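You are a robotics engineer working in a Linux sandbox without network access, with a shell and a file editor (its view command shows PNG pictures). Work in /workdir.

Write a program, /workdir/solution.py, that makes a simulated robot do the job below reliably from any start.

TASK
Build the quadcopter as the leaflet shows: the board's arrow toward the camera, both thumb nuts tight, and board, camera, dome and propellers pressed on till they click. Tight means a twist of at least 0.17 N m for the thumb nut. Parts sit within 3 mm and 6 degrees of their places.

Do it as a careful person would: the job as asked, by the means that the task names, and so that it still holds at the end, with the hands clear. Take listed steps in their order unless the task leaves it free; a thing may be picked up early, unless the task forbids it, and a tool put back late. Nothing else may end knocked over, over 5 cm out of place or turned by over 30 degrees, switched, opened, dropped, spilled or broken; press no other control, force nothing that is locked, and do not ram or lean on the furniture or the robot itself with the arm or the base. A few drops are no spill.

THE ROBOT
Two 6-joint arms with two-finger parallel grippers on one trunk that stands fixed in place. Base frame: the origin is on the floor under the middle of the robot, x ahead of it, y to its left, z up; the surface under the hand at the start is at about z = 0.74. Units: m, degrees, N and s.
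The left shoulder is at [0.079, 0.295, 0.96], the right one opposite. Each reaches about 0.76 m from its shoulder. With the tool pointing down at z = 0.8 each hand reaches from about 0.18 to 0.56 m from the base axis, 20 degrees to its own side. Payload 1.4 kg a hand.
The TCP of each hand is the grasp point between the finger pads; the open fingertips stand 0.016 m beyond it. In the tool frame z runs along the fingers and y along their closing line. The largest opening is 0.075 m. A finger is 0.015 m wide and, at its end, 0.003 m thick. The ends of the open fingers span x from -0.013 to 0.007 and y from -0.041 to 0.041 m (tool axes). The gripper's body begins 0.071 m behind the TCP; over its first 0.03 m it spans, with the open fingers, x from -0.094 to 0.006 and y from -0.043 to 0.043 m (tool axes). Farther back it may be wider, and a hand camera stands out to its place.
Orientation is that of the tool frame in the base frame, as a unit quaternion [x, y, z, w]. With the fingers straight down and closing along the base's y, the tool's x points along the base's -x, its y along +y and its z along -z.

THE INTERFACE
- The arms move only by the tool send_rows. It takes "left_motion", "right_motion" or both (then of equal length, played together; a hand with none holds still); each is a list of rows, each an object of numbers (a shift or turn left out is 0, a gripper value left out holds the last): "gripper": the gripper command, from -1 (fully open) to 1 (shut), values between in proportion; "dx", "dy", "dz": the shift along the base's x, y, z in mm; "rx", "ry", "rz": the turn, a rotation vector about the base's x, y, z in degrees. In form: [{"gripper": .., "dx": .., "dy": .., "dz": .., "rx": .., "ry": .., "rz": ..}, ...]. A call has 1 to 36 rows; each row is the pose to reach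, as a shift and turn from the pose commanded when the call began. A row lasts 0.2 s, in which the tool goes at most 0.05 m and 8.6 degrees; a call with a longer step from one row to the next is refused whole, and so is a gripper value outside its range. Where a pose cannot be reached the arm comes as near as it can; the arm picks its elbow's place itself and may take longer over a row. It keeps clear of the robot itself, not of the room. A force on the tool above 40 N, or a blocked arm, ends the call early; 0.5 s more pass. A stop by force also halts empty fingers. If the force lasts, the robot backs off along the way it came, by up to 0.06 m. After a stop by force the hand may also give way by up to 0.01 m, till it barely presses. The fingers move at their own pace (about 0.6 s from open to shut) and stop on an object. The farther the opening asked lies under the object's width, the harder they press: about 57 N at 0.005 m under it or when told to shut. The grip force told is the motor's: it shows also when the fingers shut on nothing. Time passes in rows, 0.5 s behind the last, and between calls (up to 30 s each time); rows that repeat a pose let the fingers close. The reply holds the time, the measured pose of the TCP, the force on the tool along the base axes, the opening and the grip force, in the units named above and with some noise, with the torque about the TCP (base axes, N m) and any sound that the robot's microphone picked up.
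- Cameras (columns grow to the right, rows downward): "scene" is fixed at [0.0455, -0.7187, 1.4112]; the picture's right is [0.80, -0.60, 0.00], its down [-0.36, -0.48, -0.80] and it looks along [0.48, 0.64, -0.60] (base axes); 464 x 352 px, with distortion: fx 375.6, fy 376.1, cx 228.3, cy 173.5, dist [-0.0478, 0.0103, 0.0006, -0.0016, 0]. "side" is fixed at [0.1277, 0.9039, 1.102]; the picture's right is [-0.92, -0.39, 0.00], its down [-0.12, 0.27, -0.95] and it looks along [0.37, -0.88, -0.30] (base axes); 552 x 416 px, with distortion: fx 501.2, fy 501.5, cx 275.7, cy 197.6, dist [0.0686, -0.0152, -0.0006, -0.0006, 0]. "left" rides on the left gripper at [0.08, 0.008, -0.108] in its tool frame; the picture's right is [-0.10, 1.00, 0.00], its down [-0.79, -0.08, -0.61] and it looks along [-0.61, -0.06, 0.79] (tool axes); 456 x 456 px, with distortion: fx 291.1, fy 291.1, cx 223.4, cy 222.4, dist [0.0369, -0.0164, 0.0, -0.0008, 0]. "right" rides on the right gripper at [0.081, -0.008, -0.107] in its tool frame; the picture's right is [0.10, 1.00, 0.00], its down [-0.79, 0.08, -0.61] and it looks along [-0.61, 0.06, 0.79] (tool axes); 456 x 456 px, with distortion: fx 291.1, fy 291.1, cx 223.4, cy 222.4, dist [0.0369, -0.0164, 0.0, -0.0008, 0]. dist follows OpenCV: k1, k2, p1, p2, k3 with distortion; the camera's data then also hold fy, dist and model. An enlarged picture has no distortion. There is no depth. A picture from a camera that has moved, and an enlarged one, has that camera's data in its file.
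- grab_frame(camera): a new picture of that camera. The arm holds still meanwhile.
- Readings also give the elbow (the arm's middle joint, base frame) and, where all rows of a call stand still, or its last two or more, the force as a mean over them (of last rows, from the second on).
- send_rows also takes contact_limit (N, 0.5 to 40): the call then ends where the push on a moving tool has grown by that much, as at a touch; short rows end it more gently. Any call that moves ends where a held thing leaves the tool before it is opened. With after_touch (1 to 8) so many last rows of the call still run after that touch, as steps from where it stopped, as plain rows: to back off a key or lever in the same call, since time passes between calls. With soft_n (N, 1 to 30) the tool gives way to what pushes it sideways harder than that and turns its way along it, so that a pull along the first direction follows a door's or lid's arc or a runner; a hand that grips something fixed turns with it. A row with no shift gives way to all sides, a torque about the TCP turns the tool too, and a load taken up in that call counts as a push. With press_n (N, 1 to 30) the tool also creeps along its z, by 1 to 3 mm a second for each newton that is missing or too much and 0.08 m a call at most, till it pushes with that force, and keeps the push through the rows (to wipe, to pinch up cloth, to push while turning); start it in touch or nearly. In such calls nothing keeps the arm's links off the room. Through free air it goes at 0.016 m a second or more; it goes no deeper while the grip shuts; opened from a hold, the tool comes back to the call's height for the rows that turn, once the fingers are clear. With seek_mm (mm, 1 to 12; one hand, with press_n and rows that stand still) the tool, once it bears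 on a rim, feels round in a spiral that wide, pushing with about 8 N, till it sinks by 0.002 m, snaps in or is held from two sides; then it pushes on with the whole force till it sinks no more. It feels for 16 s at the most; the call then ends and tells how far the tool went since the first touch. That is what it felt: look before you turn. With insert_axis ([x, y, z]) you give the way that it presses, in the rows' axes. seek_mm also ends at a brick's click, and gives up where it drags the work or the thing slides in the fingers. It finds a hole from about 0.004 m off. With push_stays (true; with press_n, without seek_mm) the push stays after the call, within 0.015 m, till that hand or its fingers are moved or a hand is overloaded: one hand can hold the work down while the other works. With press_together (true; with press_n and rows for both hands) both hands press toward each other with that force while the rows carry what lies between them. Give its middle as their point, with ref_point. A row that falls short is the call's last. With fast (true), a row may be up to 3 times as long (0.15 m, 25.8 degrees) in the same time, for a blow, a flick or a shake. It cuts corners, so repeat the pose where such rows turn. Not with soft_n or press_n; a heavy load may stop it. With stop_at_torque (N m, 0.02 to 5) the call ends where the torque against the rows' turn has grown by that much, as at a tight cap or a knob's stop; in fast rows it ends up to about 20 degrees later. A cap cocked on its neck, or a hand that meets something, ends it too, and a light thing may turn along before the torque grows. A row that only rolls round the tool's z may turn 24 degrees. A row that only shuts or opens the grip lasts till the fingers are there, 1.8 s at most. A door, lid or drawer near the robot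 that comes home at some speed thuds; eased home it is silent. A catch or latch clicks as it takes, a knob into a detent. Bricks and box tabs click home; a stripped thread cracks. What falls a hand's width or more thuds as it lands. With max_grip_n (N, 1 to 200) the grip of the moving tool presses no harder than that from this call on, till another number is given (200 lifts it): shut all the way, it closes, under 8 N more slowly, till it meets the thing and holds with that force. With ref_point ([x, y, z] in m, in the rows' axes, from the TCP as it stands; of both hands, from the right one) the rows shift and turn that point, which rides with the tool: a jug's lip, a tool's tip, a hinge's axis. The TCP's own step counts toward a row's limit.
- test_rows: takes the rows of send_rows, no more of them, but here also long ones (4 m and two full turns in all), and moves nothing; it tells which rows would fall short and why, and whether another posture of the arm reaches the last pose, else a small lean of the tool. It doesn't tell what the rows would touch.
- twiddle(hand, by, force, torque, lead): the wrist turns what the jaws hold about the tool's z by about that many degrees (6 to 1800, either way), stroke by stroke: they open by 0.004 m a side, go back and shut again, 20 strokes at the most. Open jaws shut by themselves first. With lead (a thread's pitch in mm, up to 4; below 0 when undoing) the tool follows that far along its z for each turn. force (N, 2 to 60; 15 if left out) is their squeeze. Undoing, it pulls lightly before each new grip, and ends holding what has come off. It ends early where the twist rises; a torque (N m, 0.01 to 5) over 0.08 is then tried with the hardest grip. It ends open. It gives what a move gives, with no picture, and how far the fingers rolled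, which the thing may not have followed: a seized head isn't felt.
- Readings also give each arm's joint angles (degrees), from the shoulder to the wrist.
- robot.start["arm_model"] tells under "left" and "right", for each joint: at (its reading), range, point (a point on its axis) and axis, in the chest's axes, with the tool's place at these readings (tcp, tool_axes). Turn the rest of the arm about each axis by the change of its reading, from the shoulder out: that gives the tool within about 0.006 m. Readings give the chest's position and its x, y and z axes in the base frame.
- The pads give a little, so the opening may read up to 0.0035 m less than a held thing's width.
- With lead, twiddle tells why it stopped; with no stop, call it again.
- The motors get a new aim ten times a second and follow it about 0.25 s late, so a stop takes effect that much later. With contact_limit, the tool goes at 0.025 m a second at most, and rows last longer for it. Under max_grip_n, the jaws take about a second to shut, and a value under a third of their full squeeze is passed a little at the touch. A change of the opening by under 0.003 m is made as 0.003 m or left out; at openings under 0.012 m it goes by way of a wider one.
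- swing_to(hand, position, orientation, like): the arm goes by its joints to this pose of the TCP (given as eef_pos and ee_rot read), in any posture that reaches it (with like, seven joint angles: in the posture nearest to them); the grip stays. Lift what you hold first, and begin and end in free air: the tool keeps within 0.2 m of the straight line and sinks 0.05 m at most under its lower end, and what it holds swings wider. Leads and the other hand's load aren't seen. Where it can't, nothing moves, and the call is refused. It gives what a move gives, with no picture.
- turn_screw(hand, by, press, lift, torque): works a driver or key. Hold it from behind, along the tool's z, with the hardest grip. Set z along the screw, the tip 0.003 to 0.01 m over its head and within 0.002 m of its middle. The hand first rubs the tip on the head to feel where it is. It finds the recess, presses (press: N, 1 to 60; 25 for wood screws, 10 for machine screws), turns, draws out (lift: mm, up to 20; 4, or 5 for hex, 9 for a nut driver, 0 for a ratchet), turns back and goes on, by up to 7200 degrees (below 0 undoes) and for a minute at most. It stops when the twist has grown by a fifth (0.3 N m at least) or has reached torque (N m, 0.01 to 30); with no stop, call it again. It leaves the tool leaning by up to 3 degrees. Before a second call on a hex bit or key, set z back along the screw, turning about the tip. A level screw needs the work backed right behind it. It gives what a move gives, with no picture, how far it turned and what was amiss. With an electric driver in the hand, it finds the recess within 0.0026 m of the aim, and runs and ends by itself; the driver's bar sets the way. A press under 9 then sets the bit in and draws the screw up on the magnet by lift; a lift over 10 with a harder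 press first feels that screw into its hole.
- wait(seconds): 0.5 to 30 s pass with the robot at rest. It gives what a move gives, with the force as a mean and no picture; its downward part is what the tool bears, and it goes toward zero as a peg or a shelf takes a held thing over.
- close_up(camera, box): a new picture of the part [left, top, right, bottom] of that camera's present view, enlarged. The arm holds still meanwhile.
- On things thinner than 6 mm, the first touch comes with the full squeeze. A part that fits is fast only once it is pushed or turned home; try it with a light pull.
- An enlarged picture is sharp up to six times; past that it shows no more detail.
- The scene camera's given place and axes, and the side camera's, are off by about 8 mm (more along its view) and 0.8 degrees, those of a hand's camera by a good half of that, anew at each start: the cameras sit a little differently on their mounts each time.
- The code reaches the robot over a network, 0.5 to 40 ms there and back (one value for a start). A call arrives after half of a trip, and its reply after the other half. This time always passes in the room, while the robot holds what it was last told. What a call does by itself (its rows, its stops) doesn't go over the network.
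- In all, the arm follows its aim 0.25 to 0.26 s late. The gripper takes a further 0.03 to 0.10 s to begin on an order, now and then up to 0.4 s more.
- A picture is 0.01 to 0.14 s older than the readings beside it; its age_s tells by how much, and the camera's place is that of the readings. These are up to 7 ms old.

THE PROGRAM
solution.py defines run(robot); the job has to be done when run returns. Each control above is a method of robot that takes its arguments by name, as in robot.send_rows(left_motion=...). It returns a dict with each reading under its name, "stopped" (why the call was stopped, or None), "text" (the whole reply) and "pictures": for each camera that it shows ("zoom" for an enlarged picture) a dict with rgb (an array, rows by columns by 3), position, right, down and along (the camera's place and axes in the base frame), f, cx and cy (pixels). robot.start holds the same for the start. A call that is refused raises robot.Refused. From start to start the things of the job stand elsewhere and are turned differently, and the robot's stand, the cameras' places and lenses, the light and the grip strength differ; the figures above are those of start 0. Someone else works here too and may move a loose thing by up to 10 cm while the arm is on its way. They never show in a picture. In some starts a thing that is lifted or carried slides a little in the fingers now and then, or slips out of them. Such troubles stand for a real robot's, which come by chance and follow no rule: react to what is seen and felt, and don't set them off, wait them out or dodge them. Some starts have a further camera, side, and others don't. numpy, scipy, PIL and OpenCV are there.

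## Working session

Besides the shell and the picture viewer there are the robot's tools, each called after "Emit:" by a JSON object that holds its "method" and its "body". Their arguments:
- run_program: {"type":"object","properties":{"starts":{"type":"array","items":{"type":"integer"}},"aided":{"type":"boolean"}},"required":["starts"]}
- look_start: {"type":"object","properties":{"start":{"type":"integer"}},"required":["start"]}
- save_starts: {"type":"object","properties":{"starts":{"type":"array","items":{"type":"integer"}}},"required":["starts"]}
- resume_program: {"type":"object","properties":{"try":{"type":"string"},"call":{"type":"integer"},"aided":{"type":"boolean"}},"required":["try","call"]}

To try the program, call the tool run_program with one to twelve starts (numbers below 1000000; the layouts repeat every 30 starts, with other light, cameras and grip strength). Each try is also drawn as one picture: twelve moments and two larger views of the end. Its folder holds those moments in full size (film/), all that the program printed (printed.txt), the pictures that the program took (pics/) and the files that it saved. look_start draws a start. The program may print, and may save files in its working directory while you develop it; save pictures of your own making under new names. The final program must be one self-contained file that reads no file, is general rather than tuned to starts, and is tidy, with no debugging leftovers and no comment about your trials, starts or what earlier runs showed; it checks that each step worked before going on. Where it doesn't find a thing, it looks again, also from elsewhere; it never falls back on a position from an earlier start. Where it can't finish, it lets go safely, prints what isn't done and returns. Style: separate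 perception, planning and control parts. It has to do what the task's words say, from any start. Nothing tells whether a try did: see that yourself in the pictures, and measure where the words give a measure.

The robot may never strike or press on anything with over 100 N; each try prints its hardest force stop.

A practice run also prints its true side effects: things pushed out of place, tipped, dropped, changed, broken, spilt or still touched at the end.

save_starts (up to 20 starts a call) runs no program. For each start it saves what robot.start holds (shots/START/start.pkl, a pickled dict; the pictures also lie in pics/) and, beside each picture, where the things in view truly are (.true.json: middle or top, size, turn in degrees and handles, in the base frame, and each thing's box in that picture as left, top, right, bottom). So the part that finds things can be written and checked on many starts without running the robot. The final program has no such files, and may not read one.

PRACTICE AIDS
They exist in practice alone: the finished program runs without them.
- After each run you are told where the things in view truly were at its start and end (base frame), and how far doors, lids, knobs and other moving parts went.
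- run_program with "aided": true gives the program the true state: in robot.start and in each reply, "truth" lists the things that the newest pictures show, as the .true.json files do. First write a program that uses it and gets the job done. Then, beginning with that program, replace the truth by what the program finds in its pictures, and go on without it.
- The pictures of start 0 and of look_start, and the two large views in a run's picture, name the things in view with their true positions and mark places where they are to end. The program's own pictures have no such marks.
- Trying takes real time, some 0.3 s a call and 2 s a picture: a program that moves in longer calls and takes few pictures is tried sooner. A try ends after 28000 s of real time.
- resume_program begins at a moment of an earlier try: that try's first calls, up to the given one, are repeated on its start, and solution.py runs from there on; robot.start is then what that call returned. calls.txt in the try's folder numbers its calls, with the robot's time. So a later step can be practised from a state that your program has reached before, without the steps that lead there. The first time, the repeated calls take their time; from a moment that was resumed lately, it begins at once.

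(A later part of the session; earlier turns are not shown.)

```bash
cd /workdir; cat dev/final.py; cat dev/full.sh; cat dev/mk.sh; cat dev/lib.py; cat dev/lg.sh; cat dev/sum.sh
```

```text
"""Builds the tidy solution (no dev hooks) and lints it. usage: final.py [out]"""
import glob,re,sys,ast,builtins,collections
out=sys.argv[1] if len(sys.argv)>1 else '/tmp/final.py'
text='\n\n\n'.join(open(f).read().strip('\n') for f in sorted(glob.glob('/workdir/src/*.py')))+'\n'
text=''.join(l for l in text.splitlines(True) if not re.match(r'\s+(log|show|checkpoint)\(',l))
text=re.sub(r"(# =+\n)\n(class |def )",r"\1\n\n\2",text)
open(out,'w').write(text); tree=ast.parse(text); L=text.split('\n'); print(len(L),'lines')
for i,l in enumerate(L,1):
    if len(l)>120 or l!=l.rstrip(): print('LONG',i,len(l),l.strip()[:70])
loads=collections.Counter(); stores=set()
for n in ast.walk(tree):
    if isinstance(n,ast.Name): (loads.update([n.id]) if isinstance(n.ctx,ast.Load) else stores.add(n.id))
    elif isinstance(n,ast.Attribute): (loads.update([n.attr]) if isinstance(n.ctx,ast.Load) else stores.add('.'+n.attr))
    elif isinstance(n,(ast.FunctionDef,ast.ClassDef)): stores.add(n.name)
    elif isinstance(n,ast.arg): stores.add(n.arg)
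    elif isinstance(n,ast.alias): stores.add((n.asname or n.name).split('.')[0])
    elif isinstance(n,ast.ExceptHandler) and n.name: stores.add(n.name)
print('unused',sorted(s for s in stores if not loads[s.lstrip('.')] and not s.startswith('_')))
print('undefined',sorted({n.id for n in ast.walk(tree) if isinstance(n,ast.Name) and n.id not in stores and not hasattr(builtins,n.id)}))
for f in ast.walk(tree):
    if isinstance(f,ast.FunctionDef):
        ld={n.id for n in ast.walk(f) if isinstance(n,ast.Name) and isinstance(n.ctx,ast.Load)}
        st={n.id for n in ast.walk(f) if isinstance(n,ast.Name) and isinstance(n.ctx,ast.Store)}|{a.arg for a in f.args.args}
        if st-ld-{'_','self','cls'}: print('unused local',f.name,st-ld-{'_','self','cls'})
#!/bin/bash
cat > /tmp/xf.py <<PY
def run(robot):
    global MOST_SETBACKS
    MOST_SETBACKS=${1:-8}
    b=Builder(Spy(robot))
    try: b.build()
    finally: b.finish()
PY
/workdir/dev/mk.sh dev/hooks.py dev/xl.py /tmp/xf.py
#!/bin/bash
# usage: mk.sh tail.py ...  -> solution.py
cd /workdir; python3 - "$@" <<'PY'
import sys,glob
parts=[open(f).read().strip('\n') for f in sorted(glob.glob('src/*.py'))+sys.argv[1:]]
open('solution.py','w').write('\n\n\n'.join(parts)+'\n')
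compile(open('solution.py').read(),'s','exec')
PY
import sys,os,json,pickle,time,glob
sys.path.insert(0,'/workdir/dev')
for f in sorted(glob.glob('/workdir/src/*.py')): exec(compile(open(f).read(),f,'exec'))
from tile import tile
np.set_printoptions(linewidth=220,suppress=True,precision=2)
U=np.array([MM]*3+[DEG]*3)
def overlay(view,items,scale=2,flip=True):
    im=np.clip(view.rgb*np.array([190,185,170]),0,255).astype(np.uint8)[:,:,::-1]
    im=cv2.resize(im,None,fx=scale,fy=scale,interpolation=cv2.INTER_CUBIC)
    for k,(m,T) in enumerate(items):
        o=Outline(view,m,T,[x for j,x in enumerate(items) if j!=k],spacing=5/scale)
        for q,s in zip(view.pixels(apply(T,o.points)),o.signed):
            x,y=((q+.5)*scale-.5).round().astype(int); im[y:y+1+(scale>1.4),x:x+1+(scale>1.4)]=(0,255,0) if s else (255,0,255)
    return im[::-1,::-1].copy() if flip else im
exec(open('/workdir/dev/hooks.py').read())
DEV.f=sys.stdout; DEV.show=False
def topview(b,extra=()):
    sc=b.scene; s=900; im=np.full((int(.76*s),int(1.4*s),3),60,np.uint8)
    px=lambda p:np.c_[(.7-p[...,1])*s,(.86-p[...,0])*s].round().astype(np.int32)
    if b.planner is not None:
        for q in px(GRID[b.planner.unknown.heights<TABLE]): cv2.rectangle(im,tuple(q-2),tuple(q+2),(170,170,170),-1)
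    items=[(p.model,p.T) for p in sc.parts if p.state!='unseen']+list(extra); hs=[]
    for m,T in items:
        for h,f in zip(m.hulls(apply(T,m.corners)),m.features): hs.append((h[:,2].max(),px(h),np.clip(np.linalg.solve(TO_FEATURE,f)[::-1]*235,0,255)))
    for z,q,c in sorted(hs,key=lambda x:x[0]): cv2.fillConvexPoly(im,cv2.convexHull(q),tuple(map(float,c)))
    return im
exec(open('/workdir/dev/xl.py').read())
def load(run,call=None):
    d=glob.glob(f'/workdir/runs/{run}')[0]
    cs=sorted(int(f.split('_')[-1][:-4]) for f in glob.glob(d+'/snap_*.pkl'))
    c=cs[0] if call is None else max(x for x in cs if x<=call)
    return fresh(unsnap(f'{d}/snap_{c}.pkl',None))
def picmap(run):
    """call number -> picture dict"""
    d=glob.glob(f'/workdir/runs/{run}')[0]
    cs=[int(l.split()[0]) for l in open(d+'/calls.txt') if l.split()[-1] in('grab_frame','close_up')]
    fs=sorted((f for f in glob.glob(d+'/pics/*.json') if not os.path.basename(f).startswith('000') and 'true' not in f),key=lambda f:int(os.path.basename(f).split('_')[0]))
    if len(cs)!=len(fs): print('count differs',len(cs),len(fs))
    return dict(zip(cs,fs))
def pic(f): return dict(json.load(open(f)),rgb=cv2.imread(f[:-4]+'png')[:,:,::-1].copy())
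#!/bin/bash
# lg.sh RUN [extra egrep -v pattern]
grep -vE " follow | try | Q |${2:-zzzz}" /workdir/runs/$1*/log.txt | sed -E 's/(left|right) joints allow[^]]*\]//; s/stopped=None//; s/  +/ /g' | cut -c1-${W:-190}
#!/bin/bash
# sum.sh RUN : setbacks, rakes etc. of each try
for d in /workdir/runs/$1_*; do echo "$(basename $d): $(grep -E "SETBACK|RAKED|SHOVE|LOST|left the tool" $d/log.txt | awk '{ if ($3=="SETBACK") {s=$1":"; for(i=5;i<=NF;i++) s=s" "$i; printf "[%s] ",s} else if ($3=="rows") printf "%s:LEFT ",$1; else printf "%s:%s-%s ",$1,$3,$5 }' | cut -c1-${W:-600})"; done
```

```bash
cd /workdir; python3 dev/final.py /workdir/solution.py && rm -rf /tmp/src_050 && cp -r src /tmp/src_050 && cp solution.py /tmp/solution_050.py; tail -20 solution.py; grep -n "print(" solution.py
```

```text
2490 lines
unused ['run']
undefined []

    def finish(self):
        """Lets go of everything, takes the hands clear, and tells what is not done."""
        with contextlib.suppress(*self.troubles):
            self.recover()
        for hand in self.hands:
            with contextlib.suppress(*self.troubles):
                if hand.held:
                    self.put_away(hand)
                self.rest(hand)
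        for seat in sum(self.left_to_do(), []):
            print(f'Not done: the {seat}.')


def run(robot):
    builder = Builder(robot)
    try:
        builder.build()
    finally:
        builder.finish()
1454:def footprint(part, lie):
1759:        covered = footprint(part, lie) @ spots[:, :2, :2].transpose(0, 2, 1) + spots[:, None, :2, 3]
2468:                print(f'Setback: {trouble}.')
2481:            print(f'Not done: the {seat}.')
```

Emit:
{"method": "run_program", "body": {"starts": [193,194,195,196,197,198,199,200,201,202,204,205]}}

```text
start 193: the program ran to its end; ended at 1156 s after 1164 calls; force stops 1, the hardest at 40 N; side effects: none; picture: runs/050_start193/film.png
truly, at the start (base frame, m): quadcopter hub middle [0.533, 0.03, 0.773], turned -92.0 degrees; motor arm middle [0.32, -0.214, 0.765], turned 142.0 degrees; rotor guard middle [0.632, -0.156, 0.754], turned -85.0 degrees; motor arm middle [0.366, 0.087, 0.765], turned 47.0 degrees; rotor guard middle [0.596, 0.194, 0.754], turned 71.0 degrees; motor arm middle [0.46, 0.3, 0.765], turned -132.0 degrees; rotor guard middle [0.703, 0.355, 0.754], turned 90.0 degrees; motor arm middle [0.441, -0.24, 0.765], turned -97.0 degrees; rotor guard middle [0.583, -0.289, 0.754], turned -70.0 degrees; top plate middle [0.459, -0.12, 0.748], turned -3.0 degrees; flight battery middle [0.331, 0.336, 0.755], turned 5.0 degrees; kit propeller middle [0.356, -0.334, 0.748], turned 99.0 degrees; kit propeller middle [0.546, 0.411, 0.748], turned 12.0 degrees; kit propeller middle [0.324, 0.422, 0.748], turned -178.0 degrees; kit propeller middle [0.446, -0.361, 0.748], turned 9.0 degrees; control board middle [0.435, 0.209, 0.745], turned -91.0 degrees
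truly, at the end (base frame, m): quadcopter hub middle [0.371, 0.026, 0.773], turned -93.0 degrees; motor arm middle [0.309, -0.031, 0.766], turned -136.0 degrees; rotor guard middle [0.286, 0.124, 0.778], turned 131.0 degrees; motor arm middle [0.315, 0.09, 0.766], turned 131.0 degrees; rotor guard middle [0.277, -0.063, 0.778], turned -135.0 degrees; motor arm middle [0.435, 0.083, 0.766], turned 42.0 degrees; rotor guard middle [0.468, 0.113, 0.778], turned 42.0 degrees; motor arm middle [0.428, -0.036, 0.766], turned -47.0 degrees; rotor guard middle [0.459, -0.068, 0.778], turned -46.0 degrees; top plate middle [0.37, 0.027, 0.772], turned 87.0 degrees; flight battery middle [0.37, 0.027, 0.783], turned -93.0 degrees; kit propeller middle [0.285, -0.054, 0.791], turned 44.0 degrees; kit propeller middle [0.294, 0.115, 0.791], turned -49.0 degrees; kit propeller middle [0.459, 0.105, 0.791], turned -138.0 degrees; kit propeller middle [0.451, -0.06, 0.791], turned -46.0 degrees; control board middle [0.371, 0.026, 0.756], turned -93.0 degrees

start 194: the program ran to its end; ended at 1235 s after 1253 calls; force stops 0; side effects: none; picture: runs/050_start194/film.png
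truly, at the start (base frame, m): quadcopter hub middle [0.446, -0.012, 0.773], turned -94.0 degrees; motor arm middle [0.291, -0.377, 0.765], turned 97.0 degrees; rotor guard middle [0.525, -0.268, 0.754], turned -89.0 degrees; motor arm middle [0.404, 0.107, 0.765], turned -5.0 degrees; rotor guard middle [0.536, 0.214, 0.754], turned 83.0 degrees; motor arm middle [0.396, 0.253, 0.765], turned 90.0 degrees; rotor guard middle [0.524, 0.347, 0.754], turned 79.0 degrees; motor arm middle [0.416, -0.277, 0.765], turned -95.0 degrees; rotor guard middle [0.594, -0.379, 0.754], turned 91.0 degrees; top plate middle [0.44, -0.15, 0.748], turned 0.0 degrees; flight battery middle [0.267, -0.026, 0.755], turned -55.0 degrees; kit propeller middle [0.317, -0.209, 0.748], turned -81.0 degrees; kit propeller middle [0.293, 0.259, 0.748], turned 82.0 degrees; kit propeller middle [0.352, 0.364, 0.748], turned -9.0 degrees; kit propeller middle [0.49, -0.391, 0.748], turned -73.0 degrees; control board middle [0.502, 0.104, 0.745], turned -104.0 degrees
truly, at the end (base frame, m): quadcopter hub middle [0.361, -0.001, 0.773], turned -93.0 degrees; motor arm middle [0.299, -0.058, 0.766], turned -136.0 degrees; rotor guard middle [0.45, -0.095, 0.778], turned -46.0 degrees; motor arm middle [0.304, 0.062, 0.766], turned 132.0 degrees; rotor guard middle [0.456, 0.087, 0.778], turned 43.0 degrees; motor arm middle [0.424, 0.057, 0.766], turned 43.0 degrees; rotor guard middle [0.275, 0.096, 0.778], turned 130.0 degrees; motor arm middle [0.419, -0.063, 0.766], turned -46.0 degrees; rotor guard middle [0.267, -0.09, 0.778], turned -136.0 degrees; top plate middle [0.36, 0.0, 0.772], turned -93.0 degrees; flight battery middle [0.36, -0.001, 0.783], turned -93.0 degrees; kit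 propeller middle [0.276, -0.081, 0.791], turned -137.0 degrees; kit propeller middle [0.283, 0.087, 0.791], turned -48.0 degrees; kit propeller middle [0.447, 0.079, 0.791], turned 42.0 degrees; kit propeller middle [0.442, -0.086, 0.791], turned -45.0 degrees; control board middle [0.361, -0.001, 0.756], turned -93.0 degrees
Setback: the white arm is not home in its seat.
Setback: the white arm is not where it was.

start 195: the program ran to its end; ended at 1167 s after 1166 calls; force stops 0; side effects: none; picture: runs/050_start195/film.png
truly, at the start (base frame, m): quadcopter hub middle [0.54, -0.061, 0.773], turned 77.0 degrees; motor arm middle [0.351, -0.306, 0.765], turned 115.0 degrees; rotor guard middle [0.585, -0.292, 0.754], turned -90.0 degrees; motor arm middle [0.367, 0.088, 0.765], turned 162.0 degrees; rotor guard middle [0.574, 0.165, 0.754], turned 2.0 degrees; motor arm middle [0.484, 0.213, 0.765], turned 91.0 degrees; rotor guard middle [0.58, 0.291, 0.754], turned 90.0 degrees; motor arm middle [0.443, -0.328, 0.765], turned -85.0 degrees; rotor guard middle [0.773, -0.375, 0.754], turned -158.0 degrees; top plate middle [0.49, -0.2, 0.748], turned 0.0 degrees; flight battery middle [0.525, 0.064, 0.755], turned -84.0 degrees; kit propeller middle [0.421, -0.431, 0.748], turned -1.0 degrees; kit propeller middle [0.333, 0.23, 0.748], turned -171.0 degrees; kit propeller middle [0.418, 0.311, 0.748], turned -9.0 degrees; kit propeller middle [0.327, -0.179, 0.748], turned -57.0 degrees; control board middle [0.31, -0.058, 0.745], turned -109.0 degrees
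truly, at the end (base frame, m): quadcopter hub middle [0.37, 0.035, 0.773], turned -95.0 degrees; motor arm middle [0.305, -0.02, 0.766], turned -140.0 degrees; rotor guard middle [0.454, -0.063, 0.778], turned -48.0 degrees; motor arm middle [0.315, 0.099, 0.766], turned 132.0 degrees; rotor guard middle [0.271, -0.049, 0.778], turned -140.0 degrees; motor arm middle [0.434, 0.09, 0.766], turned 42.0 degrees; rotor guard middle [0.467, 0.12, 0.778], turned 42.0 degrees; motor arm middle [0.425, -0.03, 0.766], turned -48.0 degrees; rotor guard middle [0.286, 0.133, 0.778], turned 131.0 degrees; top plate middle [0.37, 0.034, 0.772], turned -96.0 degrees; flight battery middle [0.37, 0.034, 0.783], turned -96.0 degrees; kit propeller middle [0.28, -0.041, 0.791], turned 40.0 degrees; kit propeller middle [0.293, 0.124, 0.791], turned 132.0 degrees; kit propeller middle [0.459, 0.112, 0.791], turned -139.0 degrees; kit propeller middle [0.446, -0.054, 0.791], turned -47.0 degrees; control board middle [0.37, 0.035, 0.756], turned -96.0 degrees
Setback: the left hand was stopped.

start 196: the program ran to its end; ended at 1172 s after 1185 calls; force stops 0; side effects: none; picture: runs/050_start196/film.png
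truly, at the start (base frame, m): quadcopter hub middle [0.502, 0.109, 0.773], turned -78.0 degrees; motor arm middle [0.333, -0.18, 0.765], turned -67.0 degrees; rotor guard middle [0.608, -0.11, 0.754], turned -91.0 degrees; motor arm middle [0.338, 0.349, 0.765], turned -65.0 degrees; rotor guard middle [0.587, 0.311, 0.754], turned 90.0 degrees; motor arm middle [0.468, 0.385, 0.765], turned 115.0 degrees; rotor guard middle [0.615, 0.443, 0.754], turned 82.0 degrees; motor arm middle [0.421, -0.173, 0.765], turned -77.0 degrees; rotor guard middle [0.688, -0.249, 0.754], turned 96.0 degrees; top plate middle [0.482, -0.046, 0.748], turned 0.0 degrees; flight battery middle [0.335, 0.221, 0.755], turned -114.0 degrees; kit propeller middle [0.428, -0.292, 0.748], turned -22.0 degrees; kit propeller middle [0.563, 0.232, 0.748], turned -8.0 degrees; kit propeller middle [0.423, 0.485, 0.748], turned 4.0 degrees; kit propeller middle [0.528, -0.211, 0.748], turned -7.0 degrees; control board middle [0.664, 0.103, 0.745], turned -168.0 degrees
truly, at the end (base frame, m): quadcopter hub middle [0.366, 0.035, 0.773], turned -94.0 degrees; motor arm middle [0.303, -0.02, 0.766], turned -138.0 degrees; rotor guard middle [0.27, -0.05, 0.778], turned -138.0 degrees; motor arm middle [0.312, 0.1, 0.766], turned 130.0 degrees; rotor guard middle [0.463, 0.121, 0.778], turned 42.0 degrees; motor arm middle [0.43, 0.091, 0.766], turned 42.0 degrees; rotor guard middle [0.283, 0.134, 0.778], turned 130.0 degrees; motor arm middle [0.423, -0.028, 0.766], turned -47.0 degrees; rotor guard middle [0.454, -0.061, 0.778], turned -47.0 degrees; top plate middle [0.367, 0.036, 0.772], turned 85.0 degrees; flight battery middle [0.367, 0.036, 0.783], turned -95.0 degrees; kit propeller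 middle [0.278, -0.042, 0.791], turned -139.0 degrees; kit propeller middle [0.291, 0.125, 0.791], turned -49.0 degrees; kit propeller middle [0.454, 0.114, 0.791], turned 40.0 degrees; kit propeller middle [0.445, -0.052, 0.791], turned 134.0 degrees; control board middle [0.366, 0.035, 0.756], turned -95.0 degrees
Setback: the black plate is not where it was.

start 197: the program ran to its end; ended at 1228 s after 1233 calls; force stops 0; side effects: none; picture: runs/050_start197/film.png
truly, at the start (base frame, m): quadcopter hub middle [0.5, -0.015, 0.773], turned -90.0 degrees; motor arm middle [0.329, -0.239, 0.765], turned -151.0 degrees; rotor guard middle [0.62, -0.234, 0.754], turned -77.0 degrees; motor arm middle [0.397, 0.229, 0.765], turned 78.0 degrees; rotor guard middle [0.594, 0.22, 0.754], turned 87.0 degrees; motor arm middle [0.469, 0.22, 0.765], turned 91.0 degrees; rotor guard middle [0.609, 0.346, 0.754], turned 75.0 degrees; motor arm middle [0.466, -0.274, 0.765], turned 97.0 degrees; rotor guard middle [0.641, -0.38, 0.754], turned 128.0 degrees; top plate middle [0.49, -0.15, 0.748], turned 0.0 degrees; flight battery middle [0.536, 0.112, 0.755], turned 120.0 degrees; kit propeller middle [0.297, -0.019, 0.748], turned -103.0 degrees; kit propeller middle [0.46, 0.359, 0.748], turned 27.0 degrees; kit propeller middle [0.323, 0.29, 0.748], turned 88.0 degrees; kit propeller middle [0.372, -0.344, 0.748], turned 19.0 degrees; control board middle [0.309, 0.172, 0.745], turned -79.0 degrees
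truly, at the end (base frame, m): quadcopter hub middle [0.407, -0.044, 0.773], turned -91.0 degrees; motor arm middle [0.347, -0.103, 0.766], turned -134.0 degrees; rotor guard middle [0.499, 0.048, 0.778], turned 46.0 degrees; motor arm middle [0.348, 0.017, 0.766], turned 135.0 degrees; rotor guard middle [0.316, 0.048, 0.778], turned 135.0 degrees; motor arm middle [0.468, 0.016, 0.766], turned 46.0 degrees; rotor guard middle [0.316, -0.135, 0.778], turned -134.0 degrees; motor arm middle [0.467, -0.104, 0.766], turned -44.0 degrees; rotor guard middle [0.499, -0.135, 0.778], turned -44.0 degrees; top plate middle [0.407, -0.043, 0.772], turned -92.0 degrees; flight battery middle [0.406, -0.043, 0.783], turned 88.0 degrees; kit propeller middle [0.324, -0.127, 0.791], turned 44.0 degrees; kit propeller middle [0.325, 0.04, 0.791], turned -44.0 degrees; kit propeller middle [0.49, 0.039, 0.791], turned -135.0 degrees; kit propeller middle [0.49, -0.127, 0.791], turned 138.0 degrees; control board middle [0.407, -0.044, 0.756], turned -92.0 degrees
Setback: the red camera is not where it was.
Setback: the white dome is not held as it should be.

start 198: the program ran to its end; ended at 1249 s after 1251 calls; force stops 0; side effects: none; picture: runs/050_start198/film.png
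truly, at the start (base frame, m): quadcopter hub middle [0.475, 0.105, 0.773], turned -100.0 degrees; motor arm middle [0.456, -0.187, 0.765], turned -152.0 degrees; rotor guard middle [0.615, -0.118, 0.754], turned -180.0 degrees; motor arm middle [0.42, 0.252, 0.765], turned 1.0 degrees; rotor guard middle [0.587, 0.308, 0.754], turned 91.0 degrees; motor arm middle [0.314, 0.176, 0.765], turned 97.0 degrees; rotor guard middle [0.576, 0.447, 0.754], turned 101.0 degrees; motor arm middle [0.32, -0.169, 0.765], turned -120.0 degrees; rotor guard middle [0.653, -0.255, 0.754], turned -10.0 degrees; top plate middle [0.486, -0.051, 0.748], turned -4.0 degrees; flight battery middle [0.612, 0.164, 0.755], turned -145.0 degrees; kit propeller middle [0.317, 0.036, 0.748], turned -176.0 degrees; kit propeller middle [0.429, 0.334, 0.748], turned 146.0 degrees; kit propeller middle [0.711, 0.354, 0.748], turned 69.0 degrees; kit propeller middle [0.386, -0.297, 0.748], turned -163.0 degrees; control board middle [0.338, -0.02, 0.745], turned -178.0 degrees
truly, at the end (base frame, m): quadcopter hub middle [0.366, 0.002, 0.773], turned -92.0 degrees; motor arm middle [0.305, -0.057, 0.766], turned -134.0 degrees; rotor guard middle [0.274, -0.089, 0.778], turned -134.0 degrees; motor arm middle [0.307, 0.063, 0.766], turned 135.0 degrees; rotor guard middle [0.457, -0.09, 0.778], turned -44.0 degrees; motor arm middle [0.427, 0.061, 0.766], turned 46.0 degrees; rotor guard middle [0.458, 0.093, 0.778], turned 45.0 degrees; motor arm middle [0.425, -0.058, 0.766], turned -44.0 degrees; rotor guard middle [0.276, 0.095, 0.778], turned 135.0 degrees; top plate middle [0.365, 0.003, 0.772], turned -92.0 degrees; flight battery middle [0.366, 0.003, 0.783], turned -92.0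 degrees; kit propeller middle [0.45, 0.085, 0.791], turned -135.0 degrees; kit propeller middle [0.284, 0.086, 0.791], turned 136.0 degrees; kit propeller middle [0.283, -0.081, 0.791], turned 44.0 degrees; kit propeller middle [0.449, -0.081, 0.791], turned 136.0 degrees; control board middle [0.366, 0.002, 0.756], turned -93.0 degrees

start 199: the program ran to its end; ended at 1153 s after 1160 calls; force stops 0; side effects: none; picture: runs/050_start199/film.png
truly, at the start (base frame, m): quadcopter hub middle [0.505, -0.065, 0.773], turned -93.0 degrees; motor arm middle [0.354, -0.286, 0.765], turned -16.0 degrees; rotor guard middle [0.624, -0.293, 0.754], turned -90.0 degrees; motor arm middle [0.353, 0.166, 0.765], turned 113.0 degrees; rotor guard middle [0.606, 0.083, 0.754], turned 97.0 degrees; motor arm middle [0.473, 0.178, 0.765], turned 99.0 degrees; rotor guard middle [0.598, 0.232, 0.754], turned 111.0 degrees; motor arm middle [0.458, -0.325, 0.765], turned -96.0 degrees; rotor guard middle [0.619, -0.412, 0.754], turned -178.0 degrees; top plate middle [0.49, -0.2, 0.748], turned 0.0 degrees; flight battery middle [0.337, 0.041, 0.755], turned 90.0 degrees; kit propeller middle [0.436, -0.408, 0.748], turned -4.0 degrees; kit propeller middle [0.472, 0.305, 0.748], turned 65.0 degrees; kit propeller middle [0.342, 0.309, 0.748], turned -178.0 degrees; kit propeller middle [0.431, -0.464, 0.748], turned -1.0 degrees; control board middle [0.386, -0.095, 0.745], turned -121.0 degrees
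truly, at the end (base frame, m): quadcopter hub middle [0.363, -0.034, 0.773], turned -94.0 degrees; motor arm middle [0.299, -0.09, 0.766], turned -138.0 degrees; rotor guard middle [0.449, -0.13, 0.778], turned -48.0 degrees; motor arm middle [0.307, 0.031, 0.766], turned 130.0 degrees; rotor guard middle [0.46, 0.052, 0.778], turned 42.0 degrees; motor arm middle [0.426, 0.022, 0.766], turned 42.0 degrees; rotor guard middle [0.278, 0.064, 0.778], turned 130.0 degrees; motor arm middle [0.419, -0.097, 0.766], turned -47.0 degrees; rotor guard middle [0.265, -0.119, 0.778], turned -138.0 degrees; top plate middle [0.362, -0.034, 0.772], turned -95.0 degrees; flight battery middle [0.361, -0.034, 0.783], turned 85.0 degrees; kit propeller middle [0.274, -0.111, 0.791], turned 41.0 degrees; kit propeller middle [0.286, 0.055, 0.791], turned 132.0 degrees; kit propeller middle [0.451, 0.044, 0.791], turned 41.0 degrees; kit propeller middle [0.441, -0.121, 0.791], turned -46.0 degrees; control board middle [0.363, -0.034, 0.756], turned -95.0 degrees

start 200: the program ran to its end; ended at 1103 s after 1101 calls; force stops 0; side effects: none; picture: runs/050_start200/film.png
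truly, at the start (base frame, m): quadcopter hub middle [0.481, -0.005, 0.773], turned -81.0 degrees; motor arm middle [0.376, -0.275, 0.765], turned -91.0 degrees; rotor guard middle [0.603, -0.202, 0.754], turned -108.0 degrees; motor arm middle [0.406, 0.201, 0.765], turned -108.0 degrees; rotor guard middle [0.59, 0.215, 0.754], turned 86.0 degrees; motor arm middle [0.3, 0.259, 0.765], turned 95.0 degrees; rotor guard middle [0.55, 0.35, 0.754], turned 80.0 degrees; motor arm middle [0.462, -0.29, 0.765], turned -66.0 degrees; rotor guard middle [0.714, -0.379, 0.754], turned 24.0 degrees; top plate middle [0.465, -0.16, 0.748], turned -2.0 degrees; flight battery middle [0.616, 0.094, 0.755], turned -170.0 degrees; kit propeller middle [0.363, -0.398, 0.748], turned -110.0 degrees; kit propeller middle [0.49, 0.226, 0.748], turned 106.0 degrees; kit propeller middle [0.419, 0.358, 0.748], turned 168.0 degrees; kit propeller middle [0.481, -0.399, 0.748], turned -34.0 degrees; control board middle [0.3, -0.077, 0.745], turned -101.0 degrees
truly, at the end (base frame, m): quadcopter hub middle [0.362, -0.042, 0.773], turned -95.0 degrees; motor arm middle [0.298, -0.097, 0.766], turned -138.0 degrees; rotor guard middle [0.448, -0.138, 0.778], turned -47.0 degrees; motor arm middle [0.309, 0.024, 0.766], turned 128.0 degrees; rotor guard middle [0.265, -0.128, 0.778], turned -137.0 degrees; motor arm middle [0.427, 0.013, 0.766], turned 42.0 degrees; rotor guard middle [0.461, 0.043, 0.778], turned 42.0 degrees; motor arm middle [0.418, -0.106, 0.766], turned -48.0 degrees; rotor guard middle [0.281, 0.059, 0.778], turned 128.0 degrees; top plate middle [0.362, -0.041, 0.772], turned -95.0 degrees; flight battery middle [0.362, -0.041, 0.783], turned 84.0 degrees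; kit propeller middle [0.274, -0.12, 0.791], turned -138.0 degrees; kit propeller middle [0.288, 0.049, 0.791], turned 129.0 degrees; kit propeller middle [0.451, 0.035, 0.791], turned 41.0 degrees; kit propeller middle [0.44, -0.13, 0.791], turned -46.0 degrees; control board middle [0.362, -0.042, 0.756], turned -95.0 degrees

start 201: the program ran to its end; ended at 1247 s after 1281 calls; force stops 0; side effects: none; picture: runs/050_start201/film.png
truly, at the start (base frame, m): quadcopter hub middle [0.453, 0.031, 0.773], turned -90.0 degrees; motor arm middle [0.327, -0.191, 0.765], turned -84.0 degrees; rotor guard middle [0.543, -0.24, 0.754], turned -89.0 degrees; motor arm middle [0.3, 0.177, 0.765], turned 4.0 degrees; rotor guard middle [0.541, 0.21, 0.754], turned 87.0 degrees; motor arm middle [0.401, 0.213, 0.765], turned 96.0 degrees; rotor guard middle [0.531, 0.349, 0.754], turned -95.0 degrees; motor arm middle [0.438, -0.281, 0.765], turned -91.0 degrees; rotor guard middle [0.611, -0.38, 0.754], turned 148.0 degrees; top plate middle [0.456, -0.112, 0.748], turned 13.0 degrees; flight battery middle [0.234, 0.091, 0.755], turned -152.0 degrees; kit propeller middle [0.312, -0.357, 0.748], turned 70.0 degrees; kit propeller middle [0.404, 0.307, 0.748], turned -7.0 degrees; kit propeller middle [0.27, 0.338, 0.748], turned 179.0 degrees; kit propeller middle [0.46, -0.394, 0.748], turned 4.0 degrees; control board middle [0.578, 0.048, 0.745], turned 175.0 degrees
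truly, at the end (base frame, m): quadcopter hub middle [0.351, -0.006, 0.773], turned -93.0 degrees; motor arm middle [0.288, -0.063, 0.766], turned -138.0 degrees; rotor guard middle [0.44, -0.101, 0.778], turned -46.0 degrees; motor arm middle [0.295, 0.057, 0.766], turned 132.0 degrees; rotor guard middle [0.445, 0.082, 0.778], turned 44.0 degrees; motor arm middle [0.413, 0.051, 0.766], turned 44.0 degrees; rotor guard middle [0.265, 0.089, 0.778], turned 133.0 degrees; motor arm middle [0.409, -0.069, 0.766], turned -46.0 degrees; rotor guard middle [0.255, -0.093, 0.778], turned -138.0 degrees; top plate middle [0.352, -0.007, 0.772], turned -93.0 degrees; flight battery middle [0.352, -0.007, 0.783], turned -93.0 degrees; kit propeller middle [0.264, -0.085, 0.791], turned 41.0 degrees; kit propeller middle [0.273, 0.081, 0.791], turned -47.0 degrees; kit propeller middle [0.437, 0.074, 0.791], turned -136.0 degrees; kit propeller middle [0.431, -0.092, 0.791], turned 134.0 degrees; control board middle [0.351, -0.006, 0.756], turned -94.0 degrees
Setback: the yellow guard is not where it was.
Setback: the teal battery does not go in.

start 202: the program ran to its end; ended at 1856 s after 1814 calls; force stops 3, the hardest at 40 N; side effects: none; picture: runs/050_start202/film.png
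truly, at the start (base frame, m): quadcopter hub middle [0.5, -0.065, 0.773], turned -90.0 degrees; motor arm middle [0.348, -0.24, 0.765], turned 141.0 degrees; rotor guard middle [0.659, -0.271, 0.754], turned -68.0 degrees; motor arm middle [0.4, 0.167, 0.765], turned 67.0 degrees; rotor guard middle [0.515, 0.169, 0.754], turned 87.0 degrees; motor arm middle [0.618, 0.006, 0.765], turned 69.0 degrees; rotor guard middle [0.533, 0.306, 0.754], turned 92.0 degrees; motor arm middle [0.486, -0.318, 0.765], turned -83.0 degrees; rotor guard middle [0.641, -0.402, 0.754], turned -88.0 degrees; top plate middle [0.49, -0.2, 0.748], turned 0.0 degrees; flight battery middle [0.3, -0.052, 0.755], turned 2.0 degrees; kit propeller middle [0.451, -0.434, 0.748], turned 14.0 degrees; kit propeller middle [0.42, 0.308, 0.748], turned 111.0 degrees; kit propeller middle [0.305, 0.109, 0.748], turned -89.0 degrees; kit propeller middle [0.301, -0.361, 0.748], turned -27.0 degrees; control board middle [0.336, 0.299, 0.745], turned 123.0 degrees
truly, at the end (base frame, m): quadcopter hub middle [0.358, -0.03, 0.773], turned -96.0 degrees; motor arm middle [0.292, -0.083, 0.766], turned -142.0 degrees; rotor guard middle [0.441, -0.13, 0.778], turned -49.0 degrees; motor arm middle [0.305, 0.036, 0.766], turned 129.0 degrees; rotor guard middle [0.276, 0.07, 0.778], turned 131.0 degrees; motor arm middle [0.424, 0.023, 0.766], turned 40.0 degrees; rotor guard middle [0.458, 0.053, 0.778], turned 41.0 degrees; motor arm middle [0.412, -0.096, 0.766], turned -50.0 degrees; rotor guard middle [0.257, -0.111, 0.778], turned -141.0 degrees; top plate middle [0.359, -0.031, 0.772], turned -97.0 degrees; flight battery middle [0.358, -0.03, 0.783], turned 83.0 degrees; kit propeller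 middle [0.266, -0.103, 0.791], turned 37.0 degrees; kit propeller middle [0.285, 0.061, 0.791], turned 130.0 degrees; kit propeller middle [0.449, 0.045, 0.791], turned 39.0 degrees; kit propeller middle [0.433, -0.121, 0.791], turned -49.0 degrees; control board middle [0.358, -0.03, 0.756], turned -96.0 degrees
Setback: the right hand was stopped.
Setback: the green board does not click.
Setback: the green board does not click.
Setback: the green board does not click.
Setback: the green board does not click.
Setback: the green board does not click.
Setback: the green board does not click.
Setback: the green board does not click.
Setback: the green board does not click.
Setback: the green board does not click.
Setback: the green board does not click.
Setback: there is no room for the green board.
Setback: the green board is not held as it should be.
Setback: the green board is not held as it should be.

start 204: the program ran to its end; ended at 1162 s after 1225 calls; force stops 0; side effects: none; picture: runs/050_start204/film.png
truly, at the start (base frame, m): quadcopter hub middle [0.456, 0.058, 0.773], turned -89.0 degrees; motor arm middle [0.253, -0.18, 0.765], turned -85.0 degrees; rotor guard middle [0.578, -0.185, 0.754], turned -94.0 degrees; motor arm middle [0.262, 0.27, 0.765], turned 109.0 degrees; rotor guard middle [0.551, 0.263, 0.754], turned 87.0 degrees; motor arm middle [0.374, 0.315, 0.765], turned 167.0 degrees; rotor guard middle [0.551, 0.386, 0.754], turned 97.0 degrees; motor arm middle [0.427, -0.23, 0.765], turned -93.0 degrees; rotor guard middle [0.73, -0.318, 0.754], turned 151.0 degrees; top plate middle [0.44, -0.1, 0.748], turned 0.0 degrees; flight battery middle [0.596, 0.152, 0.755], turned -119.0 degrees; kit propeller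 middle [0.334, -0.272, 0.748], turned -11.0 degrees; kit propeller middle [0.273, 0.106, 0.748], turned -29.0 degrees; kit propeller middle [0.31, 0.403, 0.748], turned -18.0 degrees; kit propeller middle [0.422, -0.366, 0.748], turned 0.0 degrees; control board middle [0.276, 0.008, 0.745], turned -15.0 degrees
truly, at the end (base frame, m): quadcopter hub middle [0.361, 0.046, 0.773], turned -94.0 degrees; motor arm middle [0.297, -0.01, 0.766], turned -137.0 degrees; rotor guard middle [0.447, -0.05, 0.778], turned -48.0 degrees; motor arm middle [0.305, 0.11, 0.766], turned 133.0 degrees; rotor guard middle [0.275, 0.143, 0.778], turned 133.0 degrees; motor arm middle [0.424, 0.102, 0.766], turned 43.0 degrees; rotor guard middle [0.457, 0.133, 0.778], turned 43.0 degrees; motor arm middle [0.417, -0.017, 0.766], turned -47.0 degrees; rotor guard middle [0.264, -0.04, 0.778], turned -138.0 degrees; top plate middle [0.361, 0.046, 0.772], turned -95.0 degrees; flight battery middle [0.362, 0.045, 0.783], turned -95.0 degrees; kit propeller middle [0.273, -0.033, 0.791], turned 42.0 degrees; kit propeller middle [0.283, 0.134, 0.791], turned -47.0 degrees; kit propeller middle [0.448, 0.125, 0.791], turned 42.0 degrees; kit propeller middle [0.44, -0.041, 0.791], turned -45.0 degrees; control board middle [0.361, 0.046, 0.756], turned -94.0 degrees
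Setback: the red arm does not lie as planned.

start 205: the program ran to its end; ended at 1150 s after 1201 calls; force stops 0; side effects: none; picture: runs/050_start205/film.png
truly, at the start (base frame, m): quadcopter hub middle [0.468, 0.04, 0.773], turned -88.0 degrees; motor arm middle [0.442, -0.225, 0.765], turned -93.0 degrees; rotor guard middle [0.635, -0.185, 0.754], turned -82.0 degrees; motor arm middle [0.441, 0.344, 0.765], turned -163.0 degrees; rotor guard middle [0.63, 0.264, 0.754], turned -93.0 degrees; motor arm middle [0.534, 0.179, 0.765], turned 89.0 degrees; rotor guard middle [0.612, 0.395, 0.754], turned 93.0 degrees; motor arm middle [0.641, 0.023, 0.765], turned -73.0 degrees; rotor guard middle [0.663, -0.34, 0.754], turned 57.0 degrees; top plate middle [0.445, -0.105, 0.748], turned -5.0 degrees; flight battery middle [0.314, 0.378, 0.755], turned -72.0 degrees; kit propeller middle [0.52, -0.333, 0.748], turned 13.0 degrees; kit propeller middle [0.437, 0.435, 0.748], turned 4.0 degrees; kit propeller middle [0.322, 0.262, 0.748], turned 44.0 degrees; kit propeller middle [0.329, -0.342, 0.748], turned 20.0 degrees; control board middle [0.313, -0.059, 0.745], turned -174.0 degrees
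truly, at the end (base frame, m): quadcopter hub middle [0.369, 0.0, 0.773], turned -92.0 degrees; motor arm middle [0.308, -0.058, 0.766], turned -135.0 degrees; rotor guard middle [0.459, -0.093, 0.778], turned -46.0 degrees; motor arm middle [0.311, 0.062, 0.766], turned 134.0 degrees; rotor guard middle [0.463, 0.089, 0.778], turned 44.0 degrees; motor arm middle [0.431, 0.059, 0.766], turned 44.0 degrees; rotor guard middle [0.28, 0.094, 0.778], turned 135.0 degrees; motor arm middle [0.428, -0.061, 0.766], turned -45.0 degrees; rotor guard middle [0.276, -0.089, 0.778], turned -136.0 degrees; top plate middle [0.369, 0.0, 0.772], turned -92.0 degrees; flight battery middle [0.368, 0.001, 0.783], turned -92.0 degrees; kit propeller middle [0.285, -0.081, 0.791], turned 44.0 degrees; kit propeller middle [0.288, 0.086, 0.791], turned -45.0 degrees; kit propeller middle [0.454, 0.081, 0.791], turned -137.0 degrees; kit propeller middle [0.451, -0.084, 0.791], turned -45.0 degrees; control board middle [0.369, 0.0, 0.756], turned -93.0 degrees
```

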